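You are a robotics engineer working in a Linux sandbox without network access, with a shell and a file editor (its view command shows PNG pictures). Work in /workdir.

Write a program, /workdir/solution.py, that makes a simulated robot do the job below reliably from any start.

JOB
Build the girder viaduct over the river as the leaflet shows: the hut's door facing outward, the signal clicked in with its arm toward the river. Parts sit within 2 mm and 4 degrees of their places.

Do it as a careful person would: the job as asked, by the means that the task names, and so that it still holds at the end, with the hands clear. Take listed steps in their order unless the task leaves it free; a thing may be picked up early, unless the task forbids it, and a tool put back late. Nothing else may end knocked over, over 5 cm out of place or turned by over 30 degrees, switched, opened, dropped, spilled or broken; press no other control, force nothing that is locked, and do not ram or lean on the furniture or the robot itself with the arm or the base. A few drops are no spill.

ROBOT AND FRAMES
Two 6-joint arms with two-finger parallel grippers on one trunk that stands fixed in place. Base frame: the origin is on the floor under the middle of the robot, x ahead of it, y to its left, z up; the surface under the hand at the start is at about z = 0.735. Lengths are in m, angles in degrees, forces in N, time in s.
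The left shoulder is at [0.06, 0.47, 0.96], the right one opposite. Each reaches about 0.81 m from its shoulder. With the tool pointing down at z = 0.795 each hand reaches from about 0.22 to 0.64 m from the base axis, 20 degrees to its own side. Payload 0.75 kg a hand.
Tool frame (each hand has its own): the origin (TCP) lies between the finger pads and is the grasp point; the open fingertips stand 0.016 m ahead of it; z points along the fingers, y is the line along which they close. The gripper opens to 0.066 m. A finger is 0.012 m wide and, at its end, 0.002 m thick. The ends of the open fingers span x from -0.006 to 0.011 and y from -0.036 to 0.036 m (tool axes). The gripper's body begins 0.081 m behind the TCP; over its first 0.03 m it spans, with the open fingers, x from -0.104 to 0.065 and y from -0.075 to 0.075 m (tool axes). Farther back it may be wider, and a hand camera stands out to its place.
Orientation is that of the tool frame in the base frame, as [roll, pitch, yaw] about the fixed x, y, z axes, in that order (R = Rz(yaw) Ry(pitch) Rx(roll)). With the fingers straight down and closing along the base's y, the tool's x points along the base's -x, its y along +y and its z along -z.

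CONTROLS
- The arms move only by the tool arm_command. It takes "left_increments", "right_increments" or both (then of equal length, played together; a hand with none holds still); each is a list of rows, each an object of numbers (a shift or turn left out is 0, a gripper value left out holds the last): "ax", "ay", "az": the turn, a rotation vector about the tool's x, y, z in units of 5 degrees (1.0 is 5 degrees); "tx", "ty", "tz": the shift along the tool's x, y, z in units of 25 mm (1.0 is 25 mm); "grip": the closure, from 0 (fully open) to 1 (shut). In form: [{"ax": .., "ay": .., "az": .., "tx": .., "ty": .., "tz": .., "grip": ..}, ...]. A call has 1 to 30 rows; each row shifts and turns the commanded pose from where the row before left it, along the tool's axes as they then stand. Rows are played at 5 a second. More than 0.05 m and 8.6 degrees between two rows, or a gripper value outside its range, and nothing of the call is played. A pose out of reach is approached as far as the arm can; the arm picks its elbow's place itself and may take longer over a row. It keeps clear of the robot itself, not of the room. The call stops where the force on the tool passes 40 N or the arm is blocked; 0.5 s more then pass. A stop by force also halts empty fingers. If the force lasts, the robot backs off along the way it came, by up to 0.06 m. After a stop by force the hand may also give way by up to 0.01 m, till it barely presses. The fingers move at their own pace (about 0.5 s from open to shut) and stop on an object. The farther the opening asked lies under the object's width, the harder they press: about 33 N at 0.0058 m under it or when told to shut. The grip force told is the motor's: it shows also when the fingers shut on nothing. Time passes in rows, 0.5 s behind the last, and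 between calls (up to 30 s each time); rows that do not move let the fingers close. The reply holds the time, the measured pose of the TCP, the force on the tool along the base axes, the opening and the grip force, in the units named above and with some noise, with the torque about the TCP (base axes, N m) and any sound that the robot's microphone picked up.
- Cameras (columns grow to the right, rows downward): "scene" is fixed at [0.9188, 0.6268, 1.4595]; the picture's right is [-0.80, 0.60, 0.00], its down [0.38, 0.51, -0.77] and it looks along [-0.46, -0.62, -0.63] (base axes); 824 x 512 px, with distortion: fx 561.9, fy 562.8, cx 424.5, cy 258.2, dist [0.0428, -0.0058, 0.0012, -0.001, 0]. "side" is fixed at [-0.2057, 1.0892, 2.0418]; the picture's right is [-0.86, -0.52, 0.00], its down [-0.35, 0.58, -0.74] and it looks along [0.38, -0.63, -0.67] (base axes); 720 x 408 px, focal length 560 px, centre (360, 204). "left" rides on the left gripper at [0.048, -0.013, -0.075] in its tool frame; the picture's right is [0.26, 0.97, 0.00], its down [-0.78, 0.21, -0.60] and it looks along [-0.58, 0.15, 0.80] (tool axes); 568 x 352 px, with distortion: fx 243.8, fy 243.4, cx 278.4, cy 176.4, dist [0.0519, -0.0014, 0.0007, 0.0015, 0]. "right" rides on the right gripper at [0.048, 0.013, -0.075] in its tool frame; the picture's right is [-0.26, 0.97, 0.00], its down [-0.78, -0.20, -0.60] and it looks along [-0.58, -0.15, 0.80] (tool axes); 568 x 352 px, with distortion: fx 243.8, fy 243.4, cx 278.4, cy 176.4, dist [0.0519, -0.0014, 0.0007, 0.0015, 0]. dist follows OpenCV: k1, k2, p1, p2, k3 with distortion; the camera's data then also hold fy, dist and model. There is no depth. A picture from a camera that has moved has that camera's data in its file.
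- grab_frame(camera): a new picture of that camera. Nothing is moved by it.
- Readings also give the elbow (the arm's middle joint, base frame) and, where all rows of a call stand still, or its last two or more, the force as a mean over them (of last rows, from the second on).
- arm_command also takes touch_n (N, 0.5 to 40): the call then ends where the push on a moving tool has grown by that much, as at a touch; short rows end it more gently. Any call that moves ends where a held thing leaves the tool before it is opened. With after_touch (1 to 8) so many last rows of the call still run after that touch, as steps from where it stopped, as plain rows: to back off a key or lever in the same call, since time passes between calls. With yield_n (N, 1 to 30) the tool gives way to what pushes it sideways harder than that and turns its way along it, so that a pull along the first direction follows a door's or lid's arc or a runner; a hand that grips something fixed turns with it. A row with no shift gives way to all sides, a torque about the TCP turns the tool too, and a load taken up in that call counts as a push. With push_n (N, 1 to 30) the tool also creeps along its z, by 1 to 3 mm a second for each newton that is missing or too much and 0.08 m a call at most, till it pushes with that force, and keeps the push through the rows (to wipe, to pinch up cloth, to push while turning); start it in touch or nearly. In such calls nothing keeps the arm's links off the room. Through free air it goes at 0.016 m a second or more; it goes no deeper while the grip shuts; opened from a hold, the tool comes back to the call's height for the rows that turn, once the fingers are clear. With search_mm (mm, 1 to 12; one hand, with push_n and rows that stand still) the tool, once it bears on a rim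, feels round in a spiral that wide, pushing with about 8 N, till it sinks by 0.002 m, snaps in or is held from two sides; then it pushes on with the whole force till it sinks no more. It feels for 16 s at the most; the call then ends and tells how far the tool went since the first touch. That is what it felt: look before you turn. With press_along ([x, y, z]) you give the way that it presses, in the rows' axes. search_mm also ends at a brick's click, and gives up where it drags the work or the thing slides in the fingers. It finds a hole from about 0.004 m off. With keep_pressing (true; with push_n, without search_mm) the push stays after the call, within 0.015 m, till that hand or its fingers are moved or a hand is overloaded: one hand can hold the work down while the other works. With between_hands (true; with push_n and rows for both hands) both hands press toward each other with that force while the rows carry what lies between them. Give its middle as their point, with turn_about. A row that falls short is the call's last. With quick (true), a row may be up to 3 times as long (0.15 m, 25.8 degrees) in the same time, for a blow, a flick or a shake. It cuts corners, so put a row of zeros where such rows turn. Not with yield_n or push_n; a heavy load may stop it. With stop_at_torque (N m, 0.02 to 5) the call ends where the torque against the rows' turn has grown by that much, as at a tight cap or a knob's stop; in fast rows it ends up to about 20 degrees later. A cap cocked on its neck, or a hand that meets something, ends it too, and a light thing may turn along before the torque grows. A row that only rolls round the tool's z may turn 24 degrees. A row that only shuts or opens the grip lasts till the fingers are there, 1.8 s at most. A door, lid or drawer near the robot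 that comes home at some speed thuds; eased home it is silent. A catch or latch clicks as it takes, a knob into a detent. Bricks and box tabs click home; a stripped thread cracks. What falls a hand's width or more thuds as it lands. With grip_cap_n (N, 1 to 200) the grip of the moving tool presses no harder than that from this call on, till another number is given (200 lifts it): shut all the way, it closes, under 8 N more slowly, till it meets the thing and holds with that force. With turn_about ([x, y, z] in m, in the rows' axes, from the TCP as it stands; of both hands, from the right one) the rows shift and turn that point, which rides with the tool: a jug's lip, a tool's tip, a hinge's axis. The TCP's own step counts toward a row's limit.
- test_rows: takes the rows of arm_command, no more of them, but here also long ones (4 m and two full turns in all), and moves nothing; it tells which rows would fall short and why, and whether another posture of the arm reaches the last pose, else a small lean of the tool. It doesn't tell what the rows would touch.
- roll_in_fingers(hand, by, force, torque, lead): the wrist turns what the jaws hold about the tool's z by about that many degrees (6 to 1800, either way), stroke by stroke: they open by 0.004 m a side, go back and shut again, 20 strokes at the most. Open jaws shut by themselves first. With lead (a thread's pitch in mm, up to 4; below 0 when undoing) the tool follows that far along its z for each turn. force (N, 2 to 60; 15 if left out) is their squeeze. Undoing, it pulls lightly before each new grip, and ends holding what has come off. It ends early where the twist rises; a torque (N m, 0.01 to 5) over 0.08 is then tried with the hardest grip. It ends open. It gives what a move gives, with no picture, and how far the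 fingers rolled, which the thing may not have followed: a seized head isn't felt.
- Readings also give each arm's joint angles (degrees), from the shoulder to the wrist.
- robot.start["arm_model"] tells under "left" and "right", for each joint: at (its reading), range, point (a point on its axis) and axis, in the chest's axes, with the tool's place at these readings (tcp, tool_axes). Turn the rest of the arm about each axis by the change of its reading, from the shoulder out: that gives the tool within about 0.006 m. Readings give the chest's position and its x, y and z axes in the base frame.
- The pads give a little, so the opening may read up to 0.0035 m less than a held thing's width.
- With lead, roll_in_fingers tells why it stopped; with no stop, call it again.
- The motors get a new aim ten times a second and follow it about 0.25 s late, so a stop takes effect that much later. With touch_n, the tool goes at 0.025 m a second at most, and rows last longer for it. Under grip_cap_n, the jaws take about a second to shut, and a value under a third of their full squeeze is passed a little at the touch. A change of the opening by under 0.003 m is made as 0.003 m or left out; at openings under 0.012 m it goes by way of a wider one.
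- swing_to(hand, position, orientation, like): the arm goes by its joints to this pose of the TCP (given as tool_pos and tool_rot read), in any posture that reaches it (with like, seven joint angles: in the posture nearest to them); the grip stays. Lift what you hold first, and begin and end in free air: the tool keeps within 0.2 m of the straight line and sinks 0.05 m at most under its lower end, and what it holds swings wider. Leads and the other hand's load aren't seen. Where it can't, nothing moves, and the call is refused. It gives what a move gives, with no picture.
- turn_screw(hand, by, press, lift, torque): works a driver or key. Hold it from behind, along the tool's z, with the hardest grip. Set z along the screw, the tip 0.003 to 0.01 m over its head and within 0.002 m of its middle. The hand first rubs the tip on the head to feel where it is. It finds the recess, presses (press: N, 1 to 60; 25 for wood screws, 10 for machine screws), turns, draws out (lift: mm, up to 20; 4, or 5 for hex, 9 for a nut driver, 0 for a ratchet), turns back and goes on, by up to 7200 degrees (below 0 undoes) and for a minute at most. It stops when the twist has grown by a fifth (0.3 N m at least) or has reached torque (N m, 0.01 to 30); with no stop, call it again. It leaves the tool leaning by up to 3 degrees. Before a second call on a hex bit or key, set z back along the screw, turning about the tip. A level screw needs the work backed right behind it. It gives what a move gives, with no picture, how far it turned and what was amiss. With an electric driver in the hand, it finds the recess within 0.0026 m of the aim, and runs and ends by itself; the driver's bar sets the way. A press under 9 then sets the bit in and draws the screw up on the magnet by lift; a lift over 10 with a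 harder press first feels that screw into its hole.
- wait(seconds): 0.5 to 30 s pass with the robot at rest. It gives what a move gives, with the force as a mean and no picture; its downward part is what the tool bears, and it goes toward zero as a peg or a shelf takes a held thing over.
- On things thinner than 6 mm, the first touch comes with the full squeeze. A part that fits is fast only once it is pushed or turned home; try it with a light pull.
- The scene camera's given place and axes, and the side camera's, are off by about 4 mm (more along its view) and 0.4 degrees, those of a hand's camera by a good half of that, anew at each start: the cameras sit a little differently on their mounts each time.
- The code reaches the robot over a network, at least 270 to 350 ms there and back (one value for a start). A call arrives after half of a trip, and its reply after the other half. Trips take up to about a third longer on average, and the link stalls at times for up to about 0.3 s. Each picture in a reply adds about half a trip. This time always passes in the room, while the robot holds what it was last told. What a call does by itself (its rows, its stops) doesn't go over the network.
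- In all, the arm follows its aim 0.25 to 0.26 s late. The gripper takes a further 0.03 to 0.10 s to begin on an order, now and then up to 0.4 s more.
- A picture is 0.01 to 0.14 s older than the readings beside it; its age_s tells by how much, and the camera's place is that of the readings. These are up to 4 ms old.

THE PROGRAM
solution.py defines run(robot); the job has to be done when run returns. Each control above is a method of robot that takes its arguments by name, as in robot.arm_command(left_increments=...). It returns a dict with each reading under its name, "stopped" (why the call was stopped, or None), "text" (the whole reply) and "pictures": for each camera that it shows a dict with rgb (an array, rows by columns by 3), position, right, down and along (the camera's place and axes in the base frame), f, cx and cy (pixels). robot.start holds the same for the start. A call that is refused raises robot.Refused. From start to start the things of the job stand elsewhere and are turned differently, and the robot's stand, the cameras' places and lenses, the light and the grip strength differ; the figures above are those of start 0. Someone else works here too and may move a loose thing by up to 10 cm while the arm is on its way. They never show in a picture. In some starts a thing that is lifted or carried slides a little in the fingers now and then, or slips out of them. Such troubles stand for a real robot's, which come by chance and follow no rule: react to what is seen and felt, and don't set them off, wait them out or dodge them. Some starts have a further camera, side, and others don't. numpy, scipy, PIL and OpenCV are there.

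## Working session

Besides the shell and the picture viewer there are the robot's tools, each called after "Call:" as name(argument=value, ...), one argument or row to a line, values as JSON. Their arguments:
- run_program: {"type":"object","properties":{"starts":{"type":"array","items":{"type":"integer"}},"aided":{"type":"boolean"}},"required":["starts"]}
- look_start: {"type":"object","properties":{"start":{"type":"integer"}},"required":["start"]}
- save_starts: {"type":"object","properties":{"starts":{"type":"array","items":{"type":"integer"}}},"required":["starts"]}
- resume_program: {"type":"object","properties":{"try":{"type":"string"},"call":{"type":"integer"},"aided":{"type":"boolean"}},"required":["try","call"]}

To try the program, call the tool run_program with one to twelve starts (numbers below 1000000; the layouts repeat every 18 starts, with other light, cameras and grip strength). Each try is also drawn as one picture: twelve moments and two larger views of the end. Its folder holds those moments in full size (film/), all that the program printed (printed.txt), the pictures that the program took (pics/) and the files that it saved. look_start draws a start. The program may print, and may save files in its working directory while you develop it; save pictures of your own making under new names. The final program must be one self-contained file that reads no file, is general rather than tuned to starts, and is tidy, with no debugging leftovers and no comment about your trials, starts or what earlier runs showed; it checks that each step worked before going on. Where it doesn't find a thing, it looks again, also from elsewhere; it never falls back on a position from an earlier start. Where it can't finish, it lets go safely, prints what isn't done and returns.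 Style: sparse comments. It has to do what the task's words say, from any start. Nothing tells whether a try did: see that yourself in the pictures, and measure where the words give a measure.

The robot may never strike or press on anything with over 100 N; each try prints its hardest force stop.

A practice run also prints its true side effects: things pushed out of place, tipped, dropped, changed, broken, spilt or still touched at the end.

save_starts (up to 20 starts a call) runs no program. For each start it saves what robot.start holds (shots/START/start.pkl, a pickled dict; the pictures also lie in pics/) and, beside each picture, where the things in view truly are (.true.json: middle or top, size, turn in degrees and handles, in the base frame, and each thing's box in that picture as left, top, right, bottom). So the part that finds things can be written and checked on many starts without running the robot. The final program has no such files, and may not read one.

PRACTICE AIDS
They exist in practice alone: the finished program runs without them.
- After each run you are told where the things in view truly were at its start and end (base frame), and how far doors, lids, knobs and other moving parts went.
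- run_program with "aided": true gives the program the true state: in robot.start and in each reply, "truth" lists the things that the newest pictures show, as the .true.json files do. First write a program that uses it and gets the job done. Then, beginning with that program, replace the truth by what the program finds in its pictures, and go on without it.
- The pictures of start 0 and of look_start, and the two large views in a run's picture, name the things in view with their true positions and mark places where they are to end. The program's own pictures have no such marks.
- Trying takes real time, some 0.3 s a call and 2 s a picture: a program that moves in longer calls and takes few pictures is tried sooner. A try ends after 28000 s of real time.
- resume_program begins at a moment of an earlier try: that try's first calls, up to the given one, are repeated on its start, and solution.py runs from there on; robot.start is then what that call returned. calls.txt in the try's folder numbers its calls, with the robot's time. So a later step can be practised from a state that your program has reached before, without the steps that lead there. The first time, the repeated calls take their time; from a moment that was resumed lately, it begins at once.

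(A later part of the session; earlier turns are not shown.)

```bash
cd /workdir; ls; wc -l src/*.py; cat exp/e11.py
```

```text
dev
exp
pics
runs
shots
solution.py
src
start0
    91 src/a_math.py
    23 src/b_tones.py
   144 src/c_solids.py
   189 src/d_parts.py
   194 src/e_view.py
   109 src/f_arm.py
   250 src/g_world.py
    81 src/h_space.py
   233 src/i_rig.py
   298 src/j_find.py
   200 src/k_plan.py
   298 src/l_skills.py
   268 src/m_main.py
  2378 total
from scipy.optimize import nnls
class Exp(Builder):
    def line_up2(self, arm, goal, back, sides):
        q = arm.solve(goal)
        starts = arm.solve(np.array([shifted(goal, back + side) for side in sides]))
        runs, straight = q - starts, q - arm.solve(shifted(goal, back))
        merit = np.where(np.abs(straight) > 0.4 * DEG, runs * np.sign(straight), np.abs(runs))
        k = np.argmax((merit / (0.15, 0.4, 0.6, 1, 0.6, 1))[:, [0, 1, 2, 4]].min(1))
        start, top = starts[k], starts[k] - np.sign(runs[k]) * np.maximum(np.array([0.3, 1.3, 0.8, 0.5, 0.5, 0.6]) * DEG, 0.8 * np.abs(runs[k]))
        rise = max(0, (arm.pose(start) - arm.pose())[:3, 3] @ unit(back))
        clear = arm.solve(shifted(arm.pose(), rise * unit(back)))
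        legs = [np.linspace(a, b, 2 + int(np.abs(b - a).max() / (2.5 * DEG)) + 1)[1:] for a, b in ((arm.joints, clear), (clear, top))]
        aims = self.aims_for(arm, np.concatenate(legs[int(rise == 0):] + [np.linspace(top, start, 7)]))
        a, b = forward(aims[-2:])
        centred = inverse(nudged(b, np.r_[0, 0, 0, 0.27 * DEG * unit(offset(a, b)[3:])]))
        self.command(arm, np.insert(aims, -1, centred, 0))
        return sides[k]
    def inch2(self, arm, target, point, row, wz):
        move = target - apply(arm.pose(arm.arrival), point[None])[0]
        A = forward(arm.aim)
        J = np.linalg.inv((inverse(shifted(np.array([A] * 3), np.eye(3) * 0.1)) - arm.aim)[:, :3].T) * np.sign(arm.drag[:3])
        W = np.array([1, 1, wz])
        move = J @ nnls(J * W[:, None], move * W)[0]
        shares = np.linspace(0, 1, 2 + int(np.linalg.norm(move) / row))[1:]
        self.command(arm, np.array([inverse(shifted(A, move * t)) for t in shares]))
def run(robot):
    G = pickle.load(open("/workdir/dev/goals.pkl", "rb"))
    best = None
    for s in G:
        st = pickle.load(open("/workdir/shots/%d/start.pkl" % s, "rb"))
        d = np.abs(np.float32(st["pictures"]["scene"]["rgb"]).mean() - np.float32(robot.start["pictures"]["scene"]["rgb"]).mean()) + np.abs(np.array(st["pictures"]["scene"]["position"]) - robot.start["pictures"]["scene"]["position"]).sum() * 1000
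        if best is None or d < best[0]: best = d, s
    s = best[1]; LOG("start", best)
    rig = LOAD("022_start%d/s0" % s, robot); rig.__class__ = Exp
    for arm in rig.arms.values():
        arm.read({k: v for k, v in robot.start.items() if k != "pictures"}); arm.aim = arm.arrival = arm.joints; arm.drag = np.zeros(6); arm.free = True
    for arm in rig.arms.values(): rig.rise(arm, rig.overhead())
    for arm in rig.arms.values(): rig.park(arm)
    rng = np.random.default_rng(s); goals = G[s]; out = []; noise = []
    order = [k for k in (0, 1, 2, 3, 4, 5, 6, 9, 13, 14) if k < len(goals)]
    order = [order[k] for k in sorted(rng.permutation(len(order))[:7])]
    for n, k in enumerate(order):
        kind, hand, q = goals[k]; arm = rig.arms[hand]
        goal = shifted(arm.pose(q), 12 * UP)
        h = {"tall pier": 65, "low pier": 49, "abutment": 56}.get(kind, 14)
        point = PINCH - h * goal[2, :3]; foot = apply(goal, point[None])[0]
        try:
            rig.park(rig.other(arm))
            if rig.blocked(arm, arm.solve(goal)[None], rig.terrain(), probe(hand, 10), 2)[0]: continue
            rig.travel(arm, arm.solve(shifted(goal, 30 * UP)), grip=10)
            if n < 2:
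                for m in range(12):
                    rig.glide(arm, shifted(goal, 22 * UP + rng.normal(size=3) * (1 if m % 4 else 4)))
                    a = arm.joints; rig.read(robot.wait(seconds=0.5)); b = arm.joints
                    rig.picture(hand); c = arm.joints; call = len(TAPE); rig.read(robot.wait(seconds=0.5))
                    noise.append((hand, call, a, b, c, arm.joints))
            for m in range(20):
                v = m % 5
                size = 4 if v == 4 else 2.6
                side = (rig.line_up if v == 0 else rig.line_up2)(arm, goal, 13 * UP, size * AROUND)
                rig.read(robot.wait(seconds=0.6))
                trace = [np.r_[19, apply(arm.pose(arm.arrival), point[None])[0] - foot + 6 * UP, arm.arrival]]
                for height in (14.5, 11.5, 8.5, 6) if v in (0, 3) else (14.5, 11.5, 9, 7.3, 6):
                    share = (max(height - 7, 0) / 12) ** 1.5 if v == 0 else ((height - 6) / 13) ** (1.5 if v in (2, 4) else 1)
                    target = foot + (height - 6) * UP + side * share
                    rig.inch(arm, target, point) if v == 0 else rig.inch2(arm, target, point, 3.5 if v == 3 else 1.2, 0.35)
                    trace.append(np.r_[height, apply(arm.pose(), point[None])[0] - foot + 6 * UP, arm.joints])
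                out.append((s, kind, hand, v, side, arm.drag.copy(), np.array(trace)))
            rig.glide(arm, shifted(goal, 30 * UP))
        except Trouble as t: LOG("TROUBLE", t)
        pickle.dump((out, noise), open("exp.pkl", "wb"))
    for arm in rig.arms.values(): rig.park(arm)
```

```bash
cd /workdir; cat src/l_skills.py
```

```text
# ---------------------------------------------------------------- handling a part

SPARE = np.array([0.3, 1.0, 0.5, 0.4, 0.4, 0.5]) * DEG  # more than the play of each joint
AROUND = rot(2, np.arange(12) * 30 * DEG)[:, :, 0]
PECKS = 22
SWERVE = 0.55  # the hand swings outward by this much over the last millimetres down
WALLS = {"short girder": 26, "short deck": 12}  # height of the abutment's wall, past which these have to sink


def sole(kind):
    points = PART_STUDS[kind]
    return points[points[:, 2] < 0.1]


class Fitter(Rig):
    """Takes, passes and sets parts."""

    def glide(self, arm, goal, step=6):
        start = arm.pose()
        d = offset(start, goal)
        count = int(np.linalg.norm(d * (1, 1, 1, 150, 150, 150)) / step) + 2
        self.follow(arm, arm.solve(np.array([nudged(start, d * t) for t in eased(count)])))

    def line_up(self, arm, goal, back, sides):
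        """Stops behind the goal and a little aside, so that no joint has to turn back on the way in; gives that side."""
        q = arm.solve(goal)
        starts = arm.solve(np.array([shifted(goal, back + side) for side in sides]))
        runs, straight = q - starts, q - arm.solve(shifted(goal, back))
        merit = np.where(np.abs(straight) > 0.4 * DEG, runs * np.sign(straight), np.abs(runs))
        k = np.argmax((merit / (0.15, 0.4, 0.6, 1, 0.6, 1))[:, [0, 1, 2, 4]].min(1))
        start, top = starts[k], starts[k] - np.sign(runs[k]) * SPARE
        rise = max(0, (arm.pose(start) - arm.pose())[:3, 3] @ unit(back))
        clear = arm.solve(shifted(arm.pose(), rise * unit(back)))
        legs = [np.linspace(a, b, 2 + int(np.abs(b - a).max() / (2.5 * DEG)) + 1)[1:] for a, b in ((arm.joints, clear), (clear, top))]
        aims = self.aims_for(arm, np.concatenate(legs[int(rise == 0):] + [np.linspace(top, start, 5)]))
        a, b = forward(aims[-2:])  # the controller saves up small turns: leave it half way between its limits
        centred = inverse(nudged(b, np.r_[0, 0, 0, 0.27 * DEG * unit(offset(a, b)[3:])]))
        self.command(arm, np.insert(aims, -1, centred, 0))
        return sides[k]

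    def inch(self, arm, target, point):
        """Brings a point that rides with the tool to the target, by a plain shift that does not turn the waist back."""
        move = target - apply(arm.pose(arm.arrival), point[None])[0]
        A = forward(arm.aim)
        waist = inverse(shifted(A, move))[0] - arm.aim[0]
        if waist * arm.drag[0] < 0:
            move -= waist * np.cross(UP, A[:3, 3] - REACH * A[:3, 2])
        shares = np.linspace(0, 1, 2 + int(np.linalg.norm(move) / 3.5))[1:]
        self.command(arm, np.array([inverse(shifted(A, move * t)) for t in shares]))

    def set_grip(self, arm, width):
        self.command(arm, np.array([arm.aim]), width)

    def check(self, arm, body, mm, deg):
        """Looks at a part that may have moved about this much, also from a spotting hand; tells whether it was seen well."""
        self.world.loosen(body, mm, deg)
        best = 0
        for hand in [arm.hand] + ([self.spotter.hand] if self.spotter else []):
            view = self.look(hand, body)
            if body.kind == "hut" and not body.arm and body.support:
                self.world.rethink(view, hand, body, body.local @ frame(rot(2, np.pi)), 0.03)
            best = max(best, body.support or 0)
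        return best >= SURE

    def post(self, arm):
        """Has the other hand watch what this one holds."""
        if not self.spotter:
            self.spotter = self.go_and_see([self.other(arm)], arm.held)
        return self.spotter

    def watch(self, arm, mm, deg):
        """Makes sure how the held part lies in the fingers."""
        body = arm.held
        if not (self.check(arm, body, mm, deg) or self.post(arm) and self.check(arm, body, 2, 5)):
            body.unwanted = True
            raise Trouble("it is not clear how the %s lies in the hand" % body.kind)

    def examine(self, body):
        """Looks at a part from close by; counts it as missing unless it shows well."""
        seen = 0
        for n in range(3):
            arm = self.go_and_see([arm for arm in self.arms.values() if not arm.held], body) if seen < 2 else None
            if arm:
                seen += self.check(arm, body, *((0.3, 0.5) if seen else (1.5, 2)))
        body.misses = 0
        if not seen:
            self.world.lose(body)

    def open(self, arm, gap):
        self.set_grip(arm, min(arm.width + 2 * gap + 1, OPEN))
        arm.free = False

    def withdraw(self, arm):
        self.glide(arm, backed(arm.pose(), RUN_UP), 5)

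    def take(self, arm, body, grasp, width, gap):
        """Shuts the fingers on a part, from this pose of the tool on it."""
        planned = body.pose @ grasp
        self.travel(arm, arm.solve(backed(planned, RUN_UP)), grip=min(width + 2 * gap, OPEN))
        if not self.check(arm, body, 1, 1.5):
            if not body.arm:
                self.world.lose(body)
            raise Trouble("the %s is not where it was" % body.kind)
        goal = body.pose @ grasp
        if np.linalg.norm(offset(planned, goal) * (1, 1, 1, 60, 60, 60)) > 14:
            raise Trouble("the %s has moved" % body.kind)
        try:
            side = self.line_up(arm, goal, -22 * goal[:3, 2], 2.2 * AROUND @ goal[:3, :3].T)
            for back, keep in ((13, 0.5), (5, 0.15), (0, 0)):
                self.inch(arm, backed(goal, back)[:3, 3] + keep * side, np.zeros(3))
            miss = (inv(goal) @ arm.pose())[:3, 3]  #dev
            self.set_grip(arm, 0)
            LOG("shut", arm.width, width, miss)  #dev
            if not -3.5 < arm.width - width < 1.5 + 0.1 * width or arm.width < 1.5:
                self.set_grip(arm, min(width + 2 * gap, OPEN))
                raise Trouble("the fingers did not shut on the " + body.kind)
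        except Trouble:
            self.withdraw(arm)
            if body.local is not None:
                self.world.loosen(body, 3, 5)
            raise

    def pick(self, plan):
        (arm, k, _), body = plan.legs[0], plan.body
        grasp = inv(body.pose) @ plan.picks[arm].tools[k]
        self.park(self.other(arm))
        body.failures.append((arm, "take", plan.poses[k]))
        self.take(arm, body, grasp, plan.widths[k], plan.picks[arm].gaps[k])
        body.failures.pop()
        self.world.attach(body, arm, plan.poses[k])
        self.glide(arm, shifted(arm.pose(), 28 * UP), 5)
        self.watch(arm, 0.5, 2)

    def hand_over(self, plan):
        (taker, k, air), body = plan.legs[1], plan.body
        giver = body.arm
        self.park(taker)
        body.failures.append((taker, "pass", plan.poses[k]))
        self.travel(giver, giver.solve(air @ inv(body.local)))
        self.check(giver, body, 1, 3)
        self.take(taker, body, plan.poses[k], plan.widths[k], GAPS[0])
        body.failures.pop()
        self.world.attach(body, taker, plan.poses[k])
        self.open(giver, GAPS[0])
        self.withdraw(giver)
        self.park(giver)
        self.watch(taker, 0.5, 2)

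    def bearers(self, step):
        return [b for b in self.world.parts if b.step in BEARERS.get(step, ())]

    def fault(self, body, step):
        return misfit(step, inv(self.world.river.pose) @ body.pose)[0]

    def bedding(self, step):
        """How far the parts on which this one will rest stand off their own places."""
        kind, place = LEAFLET[step]
        feet, shifts = apply(place, sole(kind)) - UP, [np.zeros(3)]
        for body in self.bearers(step):
            actual = inv(self.world.river.pose) @ body.pose
            fault, nominal = misfit(body.step, actual)
            if fault > 2 or body.misses > 2:
                raise Trouble("the %s under the %s has been disturbed" % (body.kind, kind))
            under = feet[depth_in(body.model.solids, apply(inv(nominal), feet)) > -2]
            shifts += 2 * [(apply(actual @ inv(nominal), under) - under).mean(0)]
        return np.mean(shifts, 0) * (1, 1, 0)

    def peck(self, arm, body, place, fresh):
        """Lowers the held part once onto its place, given in the river's frame; tells whether it has gone in."""
        river, feet = self.world.river, sole(body.kind)
        wall = WALLS.get(body.kind, POCKET_DEPTH)
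        sides = 2.6 * AROUND if wall == POCKET_DEPTH else np.array([(-1.4 * np.sign(place[0, 3]), 5 * s, 0) for s in SIDES])
        inward = unit((arm.base.local[:3, 3] - body.pose[:3, 3]) * (1, 1, 0))

        def miss():
            return offset(river.pose @ place, body.pose)

        def lower(height, aside=0):
            target = (river.pose @ place)[:3, 3] + height * UP + SWERVE * inward + aside
            self.inch(arm, target, body.local[:3, 3])
            LOG("      ", height, degs(miss()))  #dev

        for _ in range(3):
            goal = shifted(river.pose @ place, POCKET_DEPTH * UP) @ inv(body.local)
            if np.linalg.norm(offset(goal, arm.pose())[3:]) > 12 * DEG or leeway(arm.solve(goal)) < -DEG:
                raise Trouble("the %s has turned in the fingers" % body.kind)
            side = self.line_up(arm, goal, (wall + 7) * UP, sides @ river.pose[:3, :3].T)
            if not fresh:
                self.watch(arm, 0.5, 2.5)
                fresh = True
            LOG("   top", degs(miss()))  #dev
            ends = np.cross(miss()[3:], feet @ body.pose[:3, :3].T)
            if np.abs(ends[:, :2]).max() < 0.3 and np.abs(miss()[3:5]).max() < 0.9 * DEG:
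                break
        for height in sorted({wall + 8.5, wall + 5.5, wall + 2.5, min(wall + 2.5, 20.5), 11.5, 8.5}, reverse=True):
            lower(height, side * ((height - 7) / (wall + 6)) ** 1.5)
            if wall - 6 < height < wall:
                self.watch(arm, 0.3, 2)
            if miss()[2] > height + 3 or np.abs(miss()[3:]).max() > 2 * DEG:
                arm.free = False
                return False
        arm.free = False
        for height in (2.5, 1, 0):
            lower(height)
            if self.snapped and body.kind == "signal":
                return True
            if miss()[2] > 5:
                break
            self.watch(arm, 0.7, 2.5)
            proud = (apply(inv(river.pose) @ body.pose, feet) - apply(place, feet))[:, 2].max()
            LOG("   proud", proud, degs(miss()))  #dev
            if proud < 3.2:
                return body.kind != "signal" or self.click(arm)
            if proud > 5:
                break
        return False

    def click(self, arm):
        """Presses straight down, harder and harder, until the click is heard."""
        rest = arm.joints
        lean = arm.jacobian()[2] / -STIFFNESS
        for force in range(8, 35, 4):
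            if not self.snapped:
                self.command(arm, np.linspace(arm.aim, rest + force * lean, 4)[1:])
                LOG("   press", force, (arm.joints - rest) / DEG, force * lean / DEG, degs(offset(arm.pose(rest), arm.pose())), arm.force)  #dev
                if np.linalg.norm((arm.pose() - arm.pose(rest))[:2, 3]) > 5:
                    break
        self.command(arm, np.linspace(arm.aim, rest, 5)[1:])
        self.world.jolt()
        return self.snapped

    def seat(self, plan, step):
        world, body, arm = self.world, plan.body, plan.body.arm
        place = inv(world.river.pose) @ plan.end
        wall = WALLS.get(body.kind, POCKET_DEPTH)
        body.failures.append((arm, "set", inv(body.local)))
        self.park(self.other(arm))
        self.travel(arm, arm.solve(shifted(plan.end, (wall + 20) * UP) @ inv(body.local)))
        arm.dip = 25
        self.snapped &= body.kind != "signal"
        try:
            self.watch(arm, 1, 3)
            for n in range(PECKS):
                if n == 3:
                    self.glide(arm, shifted(arm.pose(), (wall + 13) * UP), 5)
                    arm.dip = wall + 20
                    self.post(arm)
                for bearer in self.bearers(step):
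                    world.loosen(bearer, 0.1, 0.15)
                vary = 0.25 * np.sqrt(max(n - 4, 0)) * rot(2, 2.4 * n)[:, 0]
                if self.peck(arm, body, shifted(place, self.bedding(step) + vary), n == 0):
                    break
            else:
                raise Trouble("the %s does not go in" % body.kind)
        except Trouble:
            self.back_off(arm, wall + 20)
            raise
        finally:
            arm.dip = 0
        LOG("IN", body.kind, "after", n + 1)  #dev
        body.failures.pop()
        self.let_go(arm, plan.gap, world.river.pose @ misfit(step, inv(world.river.pose) @ body.pose)[1])
        if body.local is not None and self.fault(body, step) > 0.7:
            self.examine(body)
        if body.local is None or self.fault(body, step) > 1:
            raise Trouble("the %s does not sit right" % body.kind)
        LOG("   misfit", degs(offset(misfit(step, inv(world.river.pose) @ body.pose)[1], inv(world.river.pose) @ body.pose)))  #dev
        body.step = step

    def lay_down(self, plan):
        body, arm = plan.body, plan.body.arm
        self.park(self.other(arm))
        self.travel(arm, arm.solve(shifted(plan.end, 25 * UP) @ inv(body.local)))
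        spare = 1.5 if self.check(arm, body, 1, 3) else 6
        self.glide(arm, shifted(plan.end, 10 * UP) @ inv(body.local), 4)
        self.inch(arm, plan.end[:3, 3] + spare * UP, body.local[:3, 3])
        self.let_go(arm, plan.gap, plan.goal)

    def let_go(self, arm, gap, rest):
        """Leaves the held part, which should come to rest in this pose, and looks whether it has."""
        body, arm.held = arm.held, None
        body.unwanted = False
        self.world.put(body, rest, spread(0.3, 0.5), self.world.river)
        self.open(arm, gap)
        self.park(self.other(arm))
        self.withdraw(arm)
        if not self.check(arm, body, 1, 1.5):
            self.examine(body)


def misfit(step, pose):
    """How far a pose in the river's frame is off this step's place, 1 being as much as is safe, and the nearest right pose."""
    kind, place = LEAFLET[step]
    places = place @ TWINS[kind]
    errors = [max(np.linalg.norm(d[:3]) / 1.8, np.linalg.norm(d[3:]) / (3.5 * DEG)) for d in (offset(T, pose) for T in places)]
    return min(errors), places[np.argmin(errors)]
```

```bash
cd /workdir; cat src/a_math.py src/f_arm.py src/i_rig.py
```

```text
"""Builds the girder viaduct. Lengths are in mm and angles in radians, unless a name says otherwise."""
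import itertools

import cv2
import numpy as np
from scipy.optimize import linprog
from scipy.spatial import ConvexHull
from scipy.spatial.transform import Rotation

DEG = np.pi / 180
UP = np.array([0.0, 0.0, 1.0])
HANDS = ("left", "right")


# ---------------------------------------------------------------- rigid motions

def unit(v):
    return v / (np.linalg.norm(v, axis=-1, keepdims=True) + 1e-12)


def rot(axis, angle):
    """Rotation matrices about the x (0), y (1) or z (2) axis."""
    angle = np.asarray(angle, float)
    R = np.zeros(angle.shape + (3, 3))
    i, j = (axis + 1) % 3, (axis + 2) % 3
    R[..., axis, axis] = 1
    R[..., i, i] = R[..., j, j] = np.cos(angle)
    R[..., j, i] = np.sin(angle)
    R[..., i, j] = -R[..., j, i]
    return R


def expm(w):
    return Rotation.from_rotvec(w).as_matrix()


def logm(R):
    return Rotation.from_matrix(R).as_rotvec()


def frame(R=None, p=(0, 0, 0)):
    R = np.eye(3) if R is None else np.asarray(R)
    p = np.asarray(p, float)
    T = np.zeros(np.broadcast_shapes(R.shape[:-2], p.shape[:-1]) + (4, 4))
    T[..., :3, :3], T[..., :3, 3], T[..., 3, 3] = R, p, 1
    return T


def inv(T):
    R = np.swapaxes(T[..., :3, :3], -1, -2)
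    return frame(R, -(R @ T[..., :3, 3:])[..., 0])


def apply(T, points):
    return points @ np.swapaxes(T[..., :3, :3], -1, -2) + T[..., None, :3, 3]


def shifted(T, d):
    T = T.copy()
    T[..., :3, 3] += d
    return T


def nudged(T, d):
    """T shifted by d[:3] and turned about its own origin by d[3:], both in the outer frame."""
    return frame(expm(d[3:]) @ T[:3, :3], T[:3, 3] + d[:3])


def offset(A, B):
    """The d for which nudged(A, d) is B."""
    return np.r_[B[:3, 3] - A[:3, 3], logm(B[:3, :3] @ A[:3, :3].T)]


def carry(r):
    """Turns a nudge at one point into the same motion at a point r further on."""
    A = np.eye(6)
    A[:3, 3:] = np.cross(np.eye(3), r).T
    return A


def twice(R):
    return np.kron(np.eye(2), R)


def spread(mm, deg):
    return np.diag(np.r_[np.broadcast_to(mm, 3), np.broadcast_to(deg, 3) * DEG] ** 2)


def squared(R):
    u, _, v = np.linalg.svd(R)
    return u @ v


# ---------------------------------------------------------------- arms

ELBOW, FORE, REACH = np.array([60.0, 0.0, 300.0]), 300.0, 199.7  # shoulder to elbow, to wrist, to the TCP
UPPER = np.linalg.norm(ELBOW)
KINK = np.arctan2(ELBOW[0], ELBOW[2])
LOWEST = np.array([-100, -60, 14, -150, 15, -171]) * DEG  # clear of the stops and of the singular postures
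HIGHEST = np.array([100, 68.5, 152, 150, 122, 171]) * DEG
OPEN = 66.0
PINCH = np.array([3.4, 0, 15.0])  # where the fingers bear on a part, in the tool's frame
STICTION = np.array([0.15, 0.7, 0.3, 0.3, 0.3, 0.3]) * DEG  # how far a joint trails its command
SAG = np.array([0, -0.35, 0, 0, 0, 0]) * DEG
STIFFNESS = np.array([60, 260, 160, 25, 85, 25]) * 1000  # N mm to the radian


def chain(q):
    """Frames of the upper arm, the forearm, the wrist and the tool, seen from the shoulder."""
    upper = rot(2, q[..., 0]) @ rot(1, q[..., 1])
    fore = upper @ rot(1, q[..., 2] - np.pi / 2)
    wrist = fore @ rot(0, q[..., 3])
    tool = wrist @ rot(1, q[..., 4]) @ rot(0, q[..., 5]) @ rot(1, np.pi / 2)
    elbow = upper @ ELBOW
    centre = elbow + FORE * fore[..., 0]
    return (frame(upper @ rot(1, KINK - np.pi / 2)), frame(fore, elbow), frame(wrist, centre),
            frame(tool, centre + REACH * tool[..., 2]))


def forward(q):
    return chain(q)[3]


def inverse(T):
    """Joint angles for tool poses seen from the shoulder; beyond its reach the elbow comes out straight."""
    w = T[..., :3, 3] - REACH * T[..., :3, 2]
    d = np.clip(np.linalg.norm(w, axis=-1), 20, UPPER + FORE - 1e-6)
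    waist = np.arctan2(w[..., 1], w[..., 0])
    lean = np.arctan2(np.hypot(w[..., 0], w[..., 1]), w[..., 2])
    shoulder = lean - np.arccos((UPPER ** 2 + d * d - FORE ** 2) / (2 * UPPER * d)) - KINK
    elbow = np.pi + KINK - np.arccos((UPPER ** 2 + FORE ** 2 - d * d) / (2 * UPPER * FORE))
    M = np.swapaxes(rot(2, waist) @ rot(1, shoulder + elbow - np.pi / 2), -1, -2) @ T[..., :3, :3] @ rot(1, -np.pi / 2)
    return np.stack([waist, shoulder, elbow, np.arctan2(M[..., 1, 0], -M[..., 2, 0]),
                     np.arccos(np.clip(M[..., 0, 0], -1, 1)), np.arctan2(M[..., 0, 1], M[..., 0, 2])], -1)


def leeway(q):
    """How far the joints are from the ends of their useful ranges; the elbow counts from 12 degrees short of straight."""
    low = np.maximum(LOWEST, [-9, -9, KINK + 12 * DEG, -9, -9, -9])
    return np.minimum(q - low, HIGHEST - q).min(-1)


class Rigid:
    """An estimated pose: in the base frame, or in the tool frame of the arm that carries it."""

    def __init__(self, local=None, arm=None):
        self.local, self.arm, self.slot = local, arm, None

    @property
    def pose(self):
        return self.arm.pose() @ self.local if self.arm else self.local


class Arm:
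    """What an arm's motors read, what they were told, and how the true arm differs from that."""

    def __init__(self, hand, start):
        self.hand = hand
        self.shoulder = 1000 * (np.array(start["chest position"]) + start["arm_model"][hand]["point"][1])
        self.base = Rigid(frame(None, self.shoulder))
        self.bias, self.slack = np.zeros((2, 6))
        self.slot = self.held = self.gripped = None
        self.free = True  # not pressed off its aim by a touch
        self.dip = 0  # how far it is about to go down, which the other arm has to allow for
        self.read(start)
        self.aim = self.arrival = self.joints  # arrival: as the last move ended, before the joints crept on
        self.drag = np.zeros(6)  # the friction that each joint has taken up, from -1 to 1
        self.mount = inv(shifted(forward(self.joints), self.shoulder)) @ given_pose(start["pictures"][hand])
        self.camera = Rigid(self.mount, self)

    def read(self, reply):
        if self.hand in reply.get("pictures", ()) and self.slot:
            told = given_pose(reply["pictures"][self.hand]) @ inv(self.mount)
            self.joints = inverse(shifted(told, -self.shoulder))
        if self.hand + "_tool_rot" not in reply:
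            return
        R = Rotation.from_euler("xyz", reply[self.hand + "_tool_rot"], degrees=True).as_matrix()
        self.joints = inverse(frame(R, 1000 * np.array(reply[self.hand + "_tool_pos"]) - self.shoulder))
        self.width = 1000 * reply[self.hand + "_width"]
        self.force = np.array(reply[self.hand + "_contact_force"])

    def frames(self, q=None):
        return [self.base.local @ T for T in chain((self.joints if q is None else q) + self.bias + self.slack)]

    def pose(self, q=None):
        return self.frames(q)[3]

    def solve(self, T):
        return inverse(inv(self.base.local) @ T) - self.bias - self.slack

    def jacobian(self):
        upper, fore, wrist, tool = self.frames()
        axes = np.array([self.base.local[:3, 2], upper[:3, 1], fore[:3, 1], fore[:3, 0], wrist[:3, 1], tool[:3, 2]])
        pivots = np.array([T[:3, 3] for T in (upper, upper, fore, wrist, wrist, wrist)])
        return np.r_[np.cross(axes, tool[:3, 3] - pivots).T, axes.T]

    def solids(self, own_view=False):
        upper, fore, _, tool = self.frames()
        posed = [(FINGERS[s], tool @ frame(None, (0, s * self.width / 2, 0))) for s in SIDES]
        return posed if own_view else posed + [(PALMS[self.hand], tool), (FOREARM, fore), (UPPER_ARM, upper)]


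# ---------------------------------------------------------------- moving and looking

ROW = ("tx", "ty", "tz", "ax", "ay", "az")
PARKED = np.array([0, -25, 100, 0, 80, 0]) * DEG


class Trouble(Exception):
    """A step could not be done as planned."""


def eased(count):
    return (1 - np.cos(np.pi * np.arange(1, count + 1) / count)) / 2


def pace(a, b):
    """Rows needed between two postures at a moderate speed."""
    T = forward(a + (b - a) * np.linspace(0, 1, 5)[:, None])
    length = np.linalg.norm(np.diff(T[:, :3, 3], axis=0), axis=1).max()
    angle = np.linalg.norm(logm(np.swapaxes(T[:-1, :3, :3], 1, 2) @ T[1:, :3, :3]), axis=1).max()
    return int(max(4 * length / 18, 4 * angle / (4 * DEG), np.abs(b - a).max() / (6 * DEG))) + 2


def joined(postures):
    return np.concatenate([a + (b - a) * eased(pace(a, b))[:, None] for a, b in zip(postures, postures[1:])])


class Rig:
    """Drives the arms and takes the pictures, keeping the world's estimate up to date."""

    def __init__(self, robot):
        self.robot, self.world = robot, World(robot.start)
        self.arms = self.world.arms
        self.lenses = {hand: View(robot.start["pictures"][hand]) for hand in HANDS}
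        self.spotter, self.snapped = None, False
        self.clock = 0
        self.clutter = self.fixtures = np.full(CELLS, TABLE, np.float32)
        self.fixtures[:int(170 / CELL)] = 850  # the robot's own stand
        for arm in self.arms.values():
            stamp(self.fixtures, COLUMN, frame(None, arm.shoulder))

    def other(self, arm):
        return self.arms[HANDS[arm.hand == "left"]]

    def terrain(self, without=(), extra=()):
        return Terrain(self.clutter, self.world.still_life(without) + list(extra))

    def read(self, reply):
        self.world.read(reply)
        self.clock = reply.get("clock", self.clock)
        heard = str(reply.get("heard"))
        self.snapped = (self.snapped or "snap" in heard or "click" in heard) and "pop" not in heard
        LOG("HEARD", reply["heard"]) if reply.get("heard") else None  #dev
        for arm in self.arms.values():
            if arm.held and arm.width < arm.gripped / 2:
                kind = arm.held.kind
                self.world.lose(arm.held)
                raise Trouble("the %s slipped out of the %s hand" % (kind, arm.hand))

    def command(self, arm, aims, grip=None):
        """Plays these joint aims, one to a row."""
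        for first in range(0, len(aims), 30):
            poses = forward(np.r_[[arm.aim], aims[first:first + 30]])
            rows = [dict(zip(ROW, np.r_[D[:3, 3] / 25, logm(D[:3, :3]) / (5 * DEG)].tolist()))
                    for D in inv(poses[:-1]) @ poses[1:]]
            if grip is not None:
                rows[0]["grip"] = float(np.clip(1 - grip / OPEN, 0, 1))
            try:
                reply = self.robot.arm_command(**{arm.hand + "_increments": rows})
            except self.robot.Refused as refusal:
                raise Trouble("the %s arm refuses: %s" % (arm.hand, refusal))
            why = reply["stopped"] or ("out of reach" if "out of reach" in reply["text"] else None)
            LOG("STOP", arm.hand, why, reply["text"].split("\n")[-1][:150]) if why else None  #dev
            try:
                self.read(reply)
            finally:
                arm.aim, arm.arrival = aims[first:first + 30][-1], arm.joints
                if why:
                    arm.aim, arm.drag = arm.joints, -SAG / STICTION
            if why:
                self.world.jolt()
                raise Trouble("the %s arm stopped: %s" % (arm.hand, why))

    def aims_for(self, arm, postures):
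        """Aims that lead through these postures, making up for the friction of each joint that turns back."""
        if arm.free:
            arm.aim = arm.arrival + SAG + STICTION * arm.drag
        aims, arm.free = [], True
        for step, q in zip(np.diff(np.r_[[arm.joints], postures], axis=0), postures):
            arm.drag = np.clip(arm.drag + np.clip(step / (0.03 * DEG), -1, 1), -1, 1)
            aims.append(q + SAG + STICTION * arm.drag)
        return np.array(aims)

    def follow(self, arm, postures, grip=None):
        self.command(arm, self.aims_for(arm, postures), grip)

    def blocked(self, arm, postures, terrain, shape, extra):
        """For each posture, whether the arm comes nearer to something than the margins, raised by extra, allow."""
        _, fore, _, tool = arm.frames(postures)
        extra = np.broadcast_to(extra, len(postures))[:, None]
        bad = terrain.room(tool, shape[0], shape[1] + extra) < 0
        axis = np.linspace(0, FORE, 6)[:, None] * (1, 0, 0)
        bad |= terrain.room(fore, axis, np.full(6, 5)) < 0
        if arm.held:  # keep it over the table, in case it should fall
            bad |= (apply(inv(self.world.board.pose), tool[:, :3, 3])[:, 1] < -205) & (extra[:, 0] > 2)
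        other = self.other(arm)
        theirs = other.solids() + ([(other.held.model, other.held.pose)] if other.held else [])
        theirs = np.concatenate([apply(T, model.solids) for model, T in theirs])
        theirs = np.r_[theirs, theirs - other.dip * UP] if other.dip else theirs
        mine = np.concatenate([apply(tool, shape[0][::5]), apply(fore, axis)], 1)
        near = ((mine > theirs.min((0, 1)) - 70) & (mine < theirs.max((0, 1)) + 70)).all(2)
        slack = np.full(near.shape, -1e9)
        slack[near] = depth_in(theirs, mine[near])
        slack[:, -6:] += 35
        return bad | (slack.max(1) > -3 - 9 * extra[:, 0])

    def route(self, arm, goal, terrain, shape):
        """The postures of a short way to the goal that keeps well clear of things, and more closely near its ends."""
        ends = arm.pose(np.array([arm.joints, goal]))

        def clear(a, b, most):
            q = a + (b - a) * np.linspace(0, 1, 3 * pace(a, b))[:, None]
            away = np.linalg.norm(arm.pose(q)[:, None, :3, 3] - ends[:, :3, 3], axis=2).min(1)
            extra = np.minimum(np.searchsorted((14, 30, 55), away), most)
            return not self.blocked(arm, q[away > 5], terrain, shape, extra[away > 5]).any()

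        def exits(q, T, most):
            inward = unit((arm.base.local[:3, 3] - T[:3, 3]) * (1, 1, 0))
            moves = [h * UP + d * inward - b * T[:3, 2] for h in (0, 25, 55, 100, 160, 240)
                     for d, b in ((0, 0), (0, 45), (70, 0), (160, 0))][1:]
            postures = np.clip(arm.solve(np.array([shifted(T, m) for m in moves])), LOWEST, HIGHEST)
            return [q] + [p for p in postures if clear(q, p, most)]

        for most in (3, 2, 1, 0):
            if clear(arm.joints, goal, most):
                return [arm.joints, goal]
            pairs = list(itertools.product(exits(arm.joints, ends[0], most), exits(goal, ends[1], most)))
            ways = np.array([(arm.joints, a, b, goal) for a, b in pairs])
            lengths = np.linalg.norm(np.diff(arm.pose(ways)[..., :3, 3], axis=1), axis=2).sum(1)
            for way in ways[np.argsort(lengths)]:
                if clear(way[1], way[2], most):
                    return [q for k, q in enumerate(way) if k == 0 or (q != way[k - 1]).any()]
        return None

    def back_off(self, arm, distance):
        T = arm.pose()
        way = distance * (UP if arm.held else unit(0.3 * UP - T[:3, 2]))
        postures = arm.solve(np.array([shifted(T, way * t) for t in eased(2 + int(distance / 5))]))
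        self.follow(arm, np.clip(postures, np.minimum(LOWEST, arm.joints), np.maximum(HIGHEST, arm.joints)))

    def travel(self, arm, goal, terrain=None, grip=None):
        terrain = terrain or self.terrain()
        shape = probe(arm.hand, arm.width if grip is None else grip, arm.held and (arm.held.kind, arm.held.local))
        way = self.route(arm, goal, terrain, shape)
        if not way and self.blocked(arm, arm.joints[None], terrain, shape, 1)[0]:
            self.back_off(arm, 35)
            way = self.route(arm, goal, terrain, shape)
        if not way:
            raise Trouble("no free way for the %s arm" % arm.hand)
        self.follow(arm, joined(way), grip)

    def park(self, arm):
        if arm is self.spotter:
            self.spotter = None
        if np.abs(arm.joints - PARKED).max() > 8 * DEG:
            self.travel(arm, PARKED)

    def picture(self, camera):
        reply = self.robot.grab_frame(camera=camera)
        self.read(reply)
        return View(reply["pictures"][camera])

    def look(self, camera, focus=None):
        view = self.picture(camera)
        before = inv(focus.arm.pose() if focus.arm else self.world.river.pose) @ focus.pose if focus else None  #dev
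        view.camera, view.share = camera, self.world.observe(view, camera, focus)
        LOG("look", camera, view.share, *((focus.kind, focus.support, "moved", degs(offset(before, inv(focus.arm.pose() if focus.arm else self.world.river.pose) @ focus.pose))) if focus else ()), [(b.kind, round(float(b.support), 2)) for b in self.world.parts if b.local is not None and b.support is not None and b.support < 0.42] or "")  #dev
        SHOW(self.world, view)  #dev
        view.arms = self.world.moving(camera)
        view.joints = self.arms[camera].joints if camera in HANDS else None
        return view

    def restate(self, view):
        """Brings an older picture's pose up to what is now known of its camera and arm."""
        camera, old = self.world.cameras[view.camera], view.pose
        view.pose = camera.arm.pose(view.joints) @ camera.local if camera.arm else camera.pose
        if camera.arm:
            view.arms = [(model, view.pose @ inv(old) @ T) for model, T in view.arms]

    def viewpoints(self, arm, focus, distance, elevations, terrain, extra=3):
        """Free postures in which the hand's camera has the focus in the half of its picture that the fingers leave clear."""
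        turn, dip, spin = np.array(list(itertools.product(range(0, 360, 20), elevations, range(0, 360, 30)))).T * DEG
        R = rot(2, turn) @ rot(1, np.pi / 2 + dip) @ rot(2, spin)
        q = arm.solve(frame(R @ rot(0, -15 * DEG), focus - distance * R[:, :, 2]) @ inv(arm.camera.local))
        q = q[(leeway(q) > 4 * DEG) & (np.abs(q[:, 3]) < 100 * DEG)]
        return q[~self.blocked(arm, q, terrain, probe(arm.hand, arm.width), extra)] if len(q) else q

    def sightlines(self, arm, postures, points):
        """For each posture and point: pixels to the millimetre, zero if out of sight, and the direction of the look."""
        cameras = arm.pose(postures) @ arm.camera.local
        local = apply(inv(cameras), points)
        x, y = np.moveaxis(local[..., :2] / np.maximum(local[..., 2:], 1), -1, 0)
        shown = (np.abs(x) < 1) & (np.abs(y) < 0.62) & ((y < -0.08) | (np.abs(x) > 0.62))
        lines = points - cameras[:, None, :3, 3]
        return shown * 244 / np.linalg.norm(lines, axis=2), unit(lines)

    def vantages(self, arm, body, terrain):
        """Postures for a look at this part, each with the doubt that would be left after it."""
        world, view = self.world, self.lenses[arm.hand]
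        focus = apply(body.pose, body.model.middle[None] * (1, 1, 0.6))[0]
        postures = np.concatenate([self.viewpoints(arm, focus, distance, (20, 35, 55), terrain) for distance in (150, 210, 280)])
        A = world.relative(body, world.river)
        known = np.linalg.inv(4 * A @ world.P @ A.T + spread(0.1, 0.1))
        scenery, options = world.still_life() + world.moving(arm.hand), []
        for q in postures[world.rng.permutation(len(postures))[:50]]:
            view.pose = arm.pose(q) @ arm.camera.local
            edges = Edges(Stage(view, scenery), body.model, body.pose)
            if edges.contrast.sum() > 2 * ENOUGH:
                J = edges.jacobian
                left = np.linalg.inv(known + J.T @ (J * edges.precision(0.7 * edges.contrast, 0.8)[:, None]))
                options.append((np.diag(left) @ (1, 1, 1, 900, 900, 900) * (1 + 0.05 * np.abs(q - arm.joints).sum()), arm, q))
        return options

    def go_and_see(self, arms, body):
        """Takes one of these hands to where it sees this part well; gives that arm, if any can."""
        terrain = self.terrain()
        options = [option for arm in arms for option in self.vantages(arm, body, terrain)]
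        for _, arm, q in sorted(options, key=lambda option: option[0])[:4]:
            if self.route(arm, q, terrain, probe(arm.hand, arm.width)):
                self.travel(arm, q, terrain)
                return arm
        return None
```

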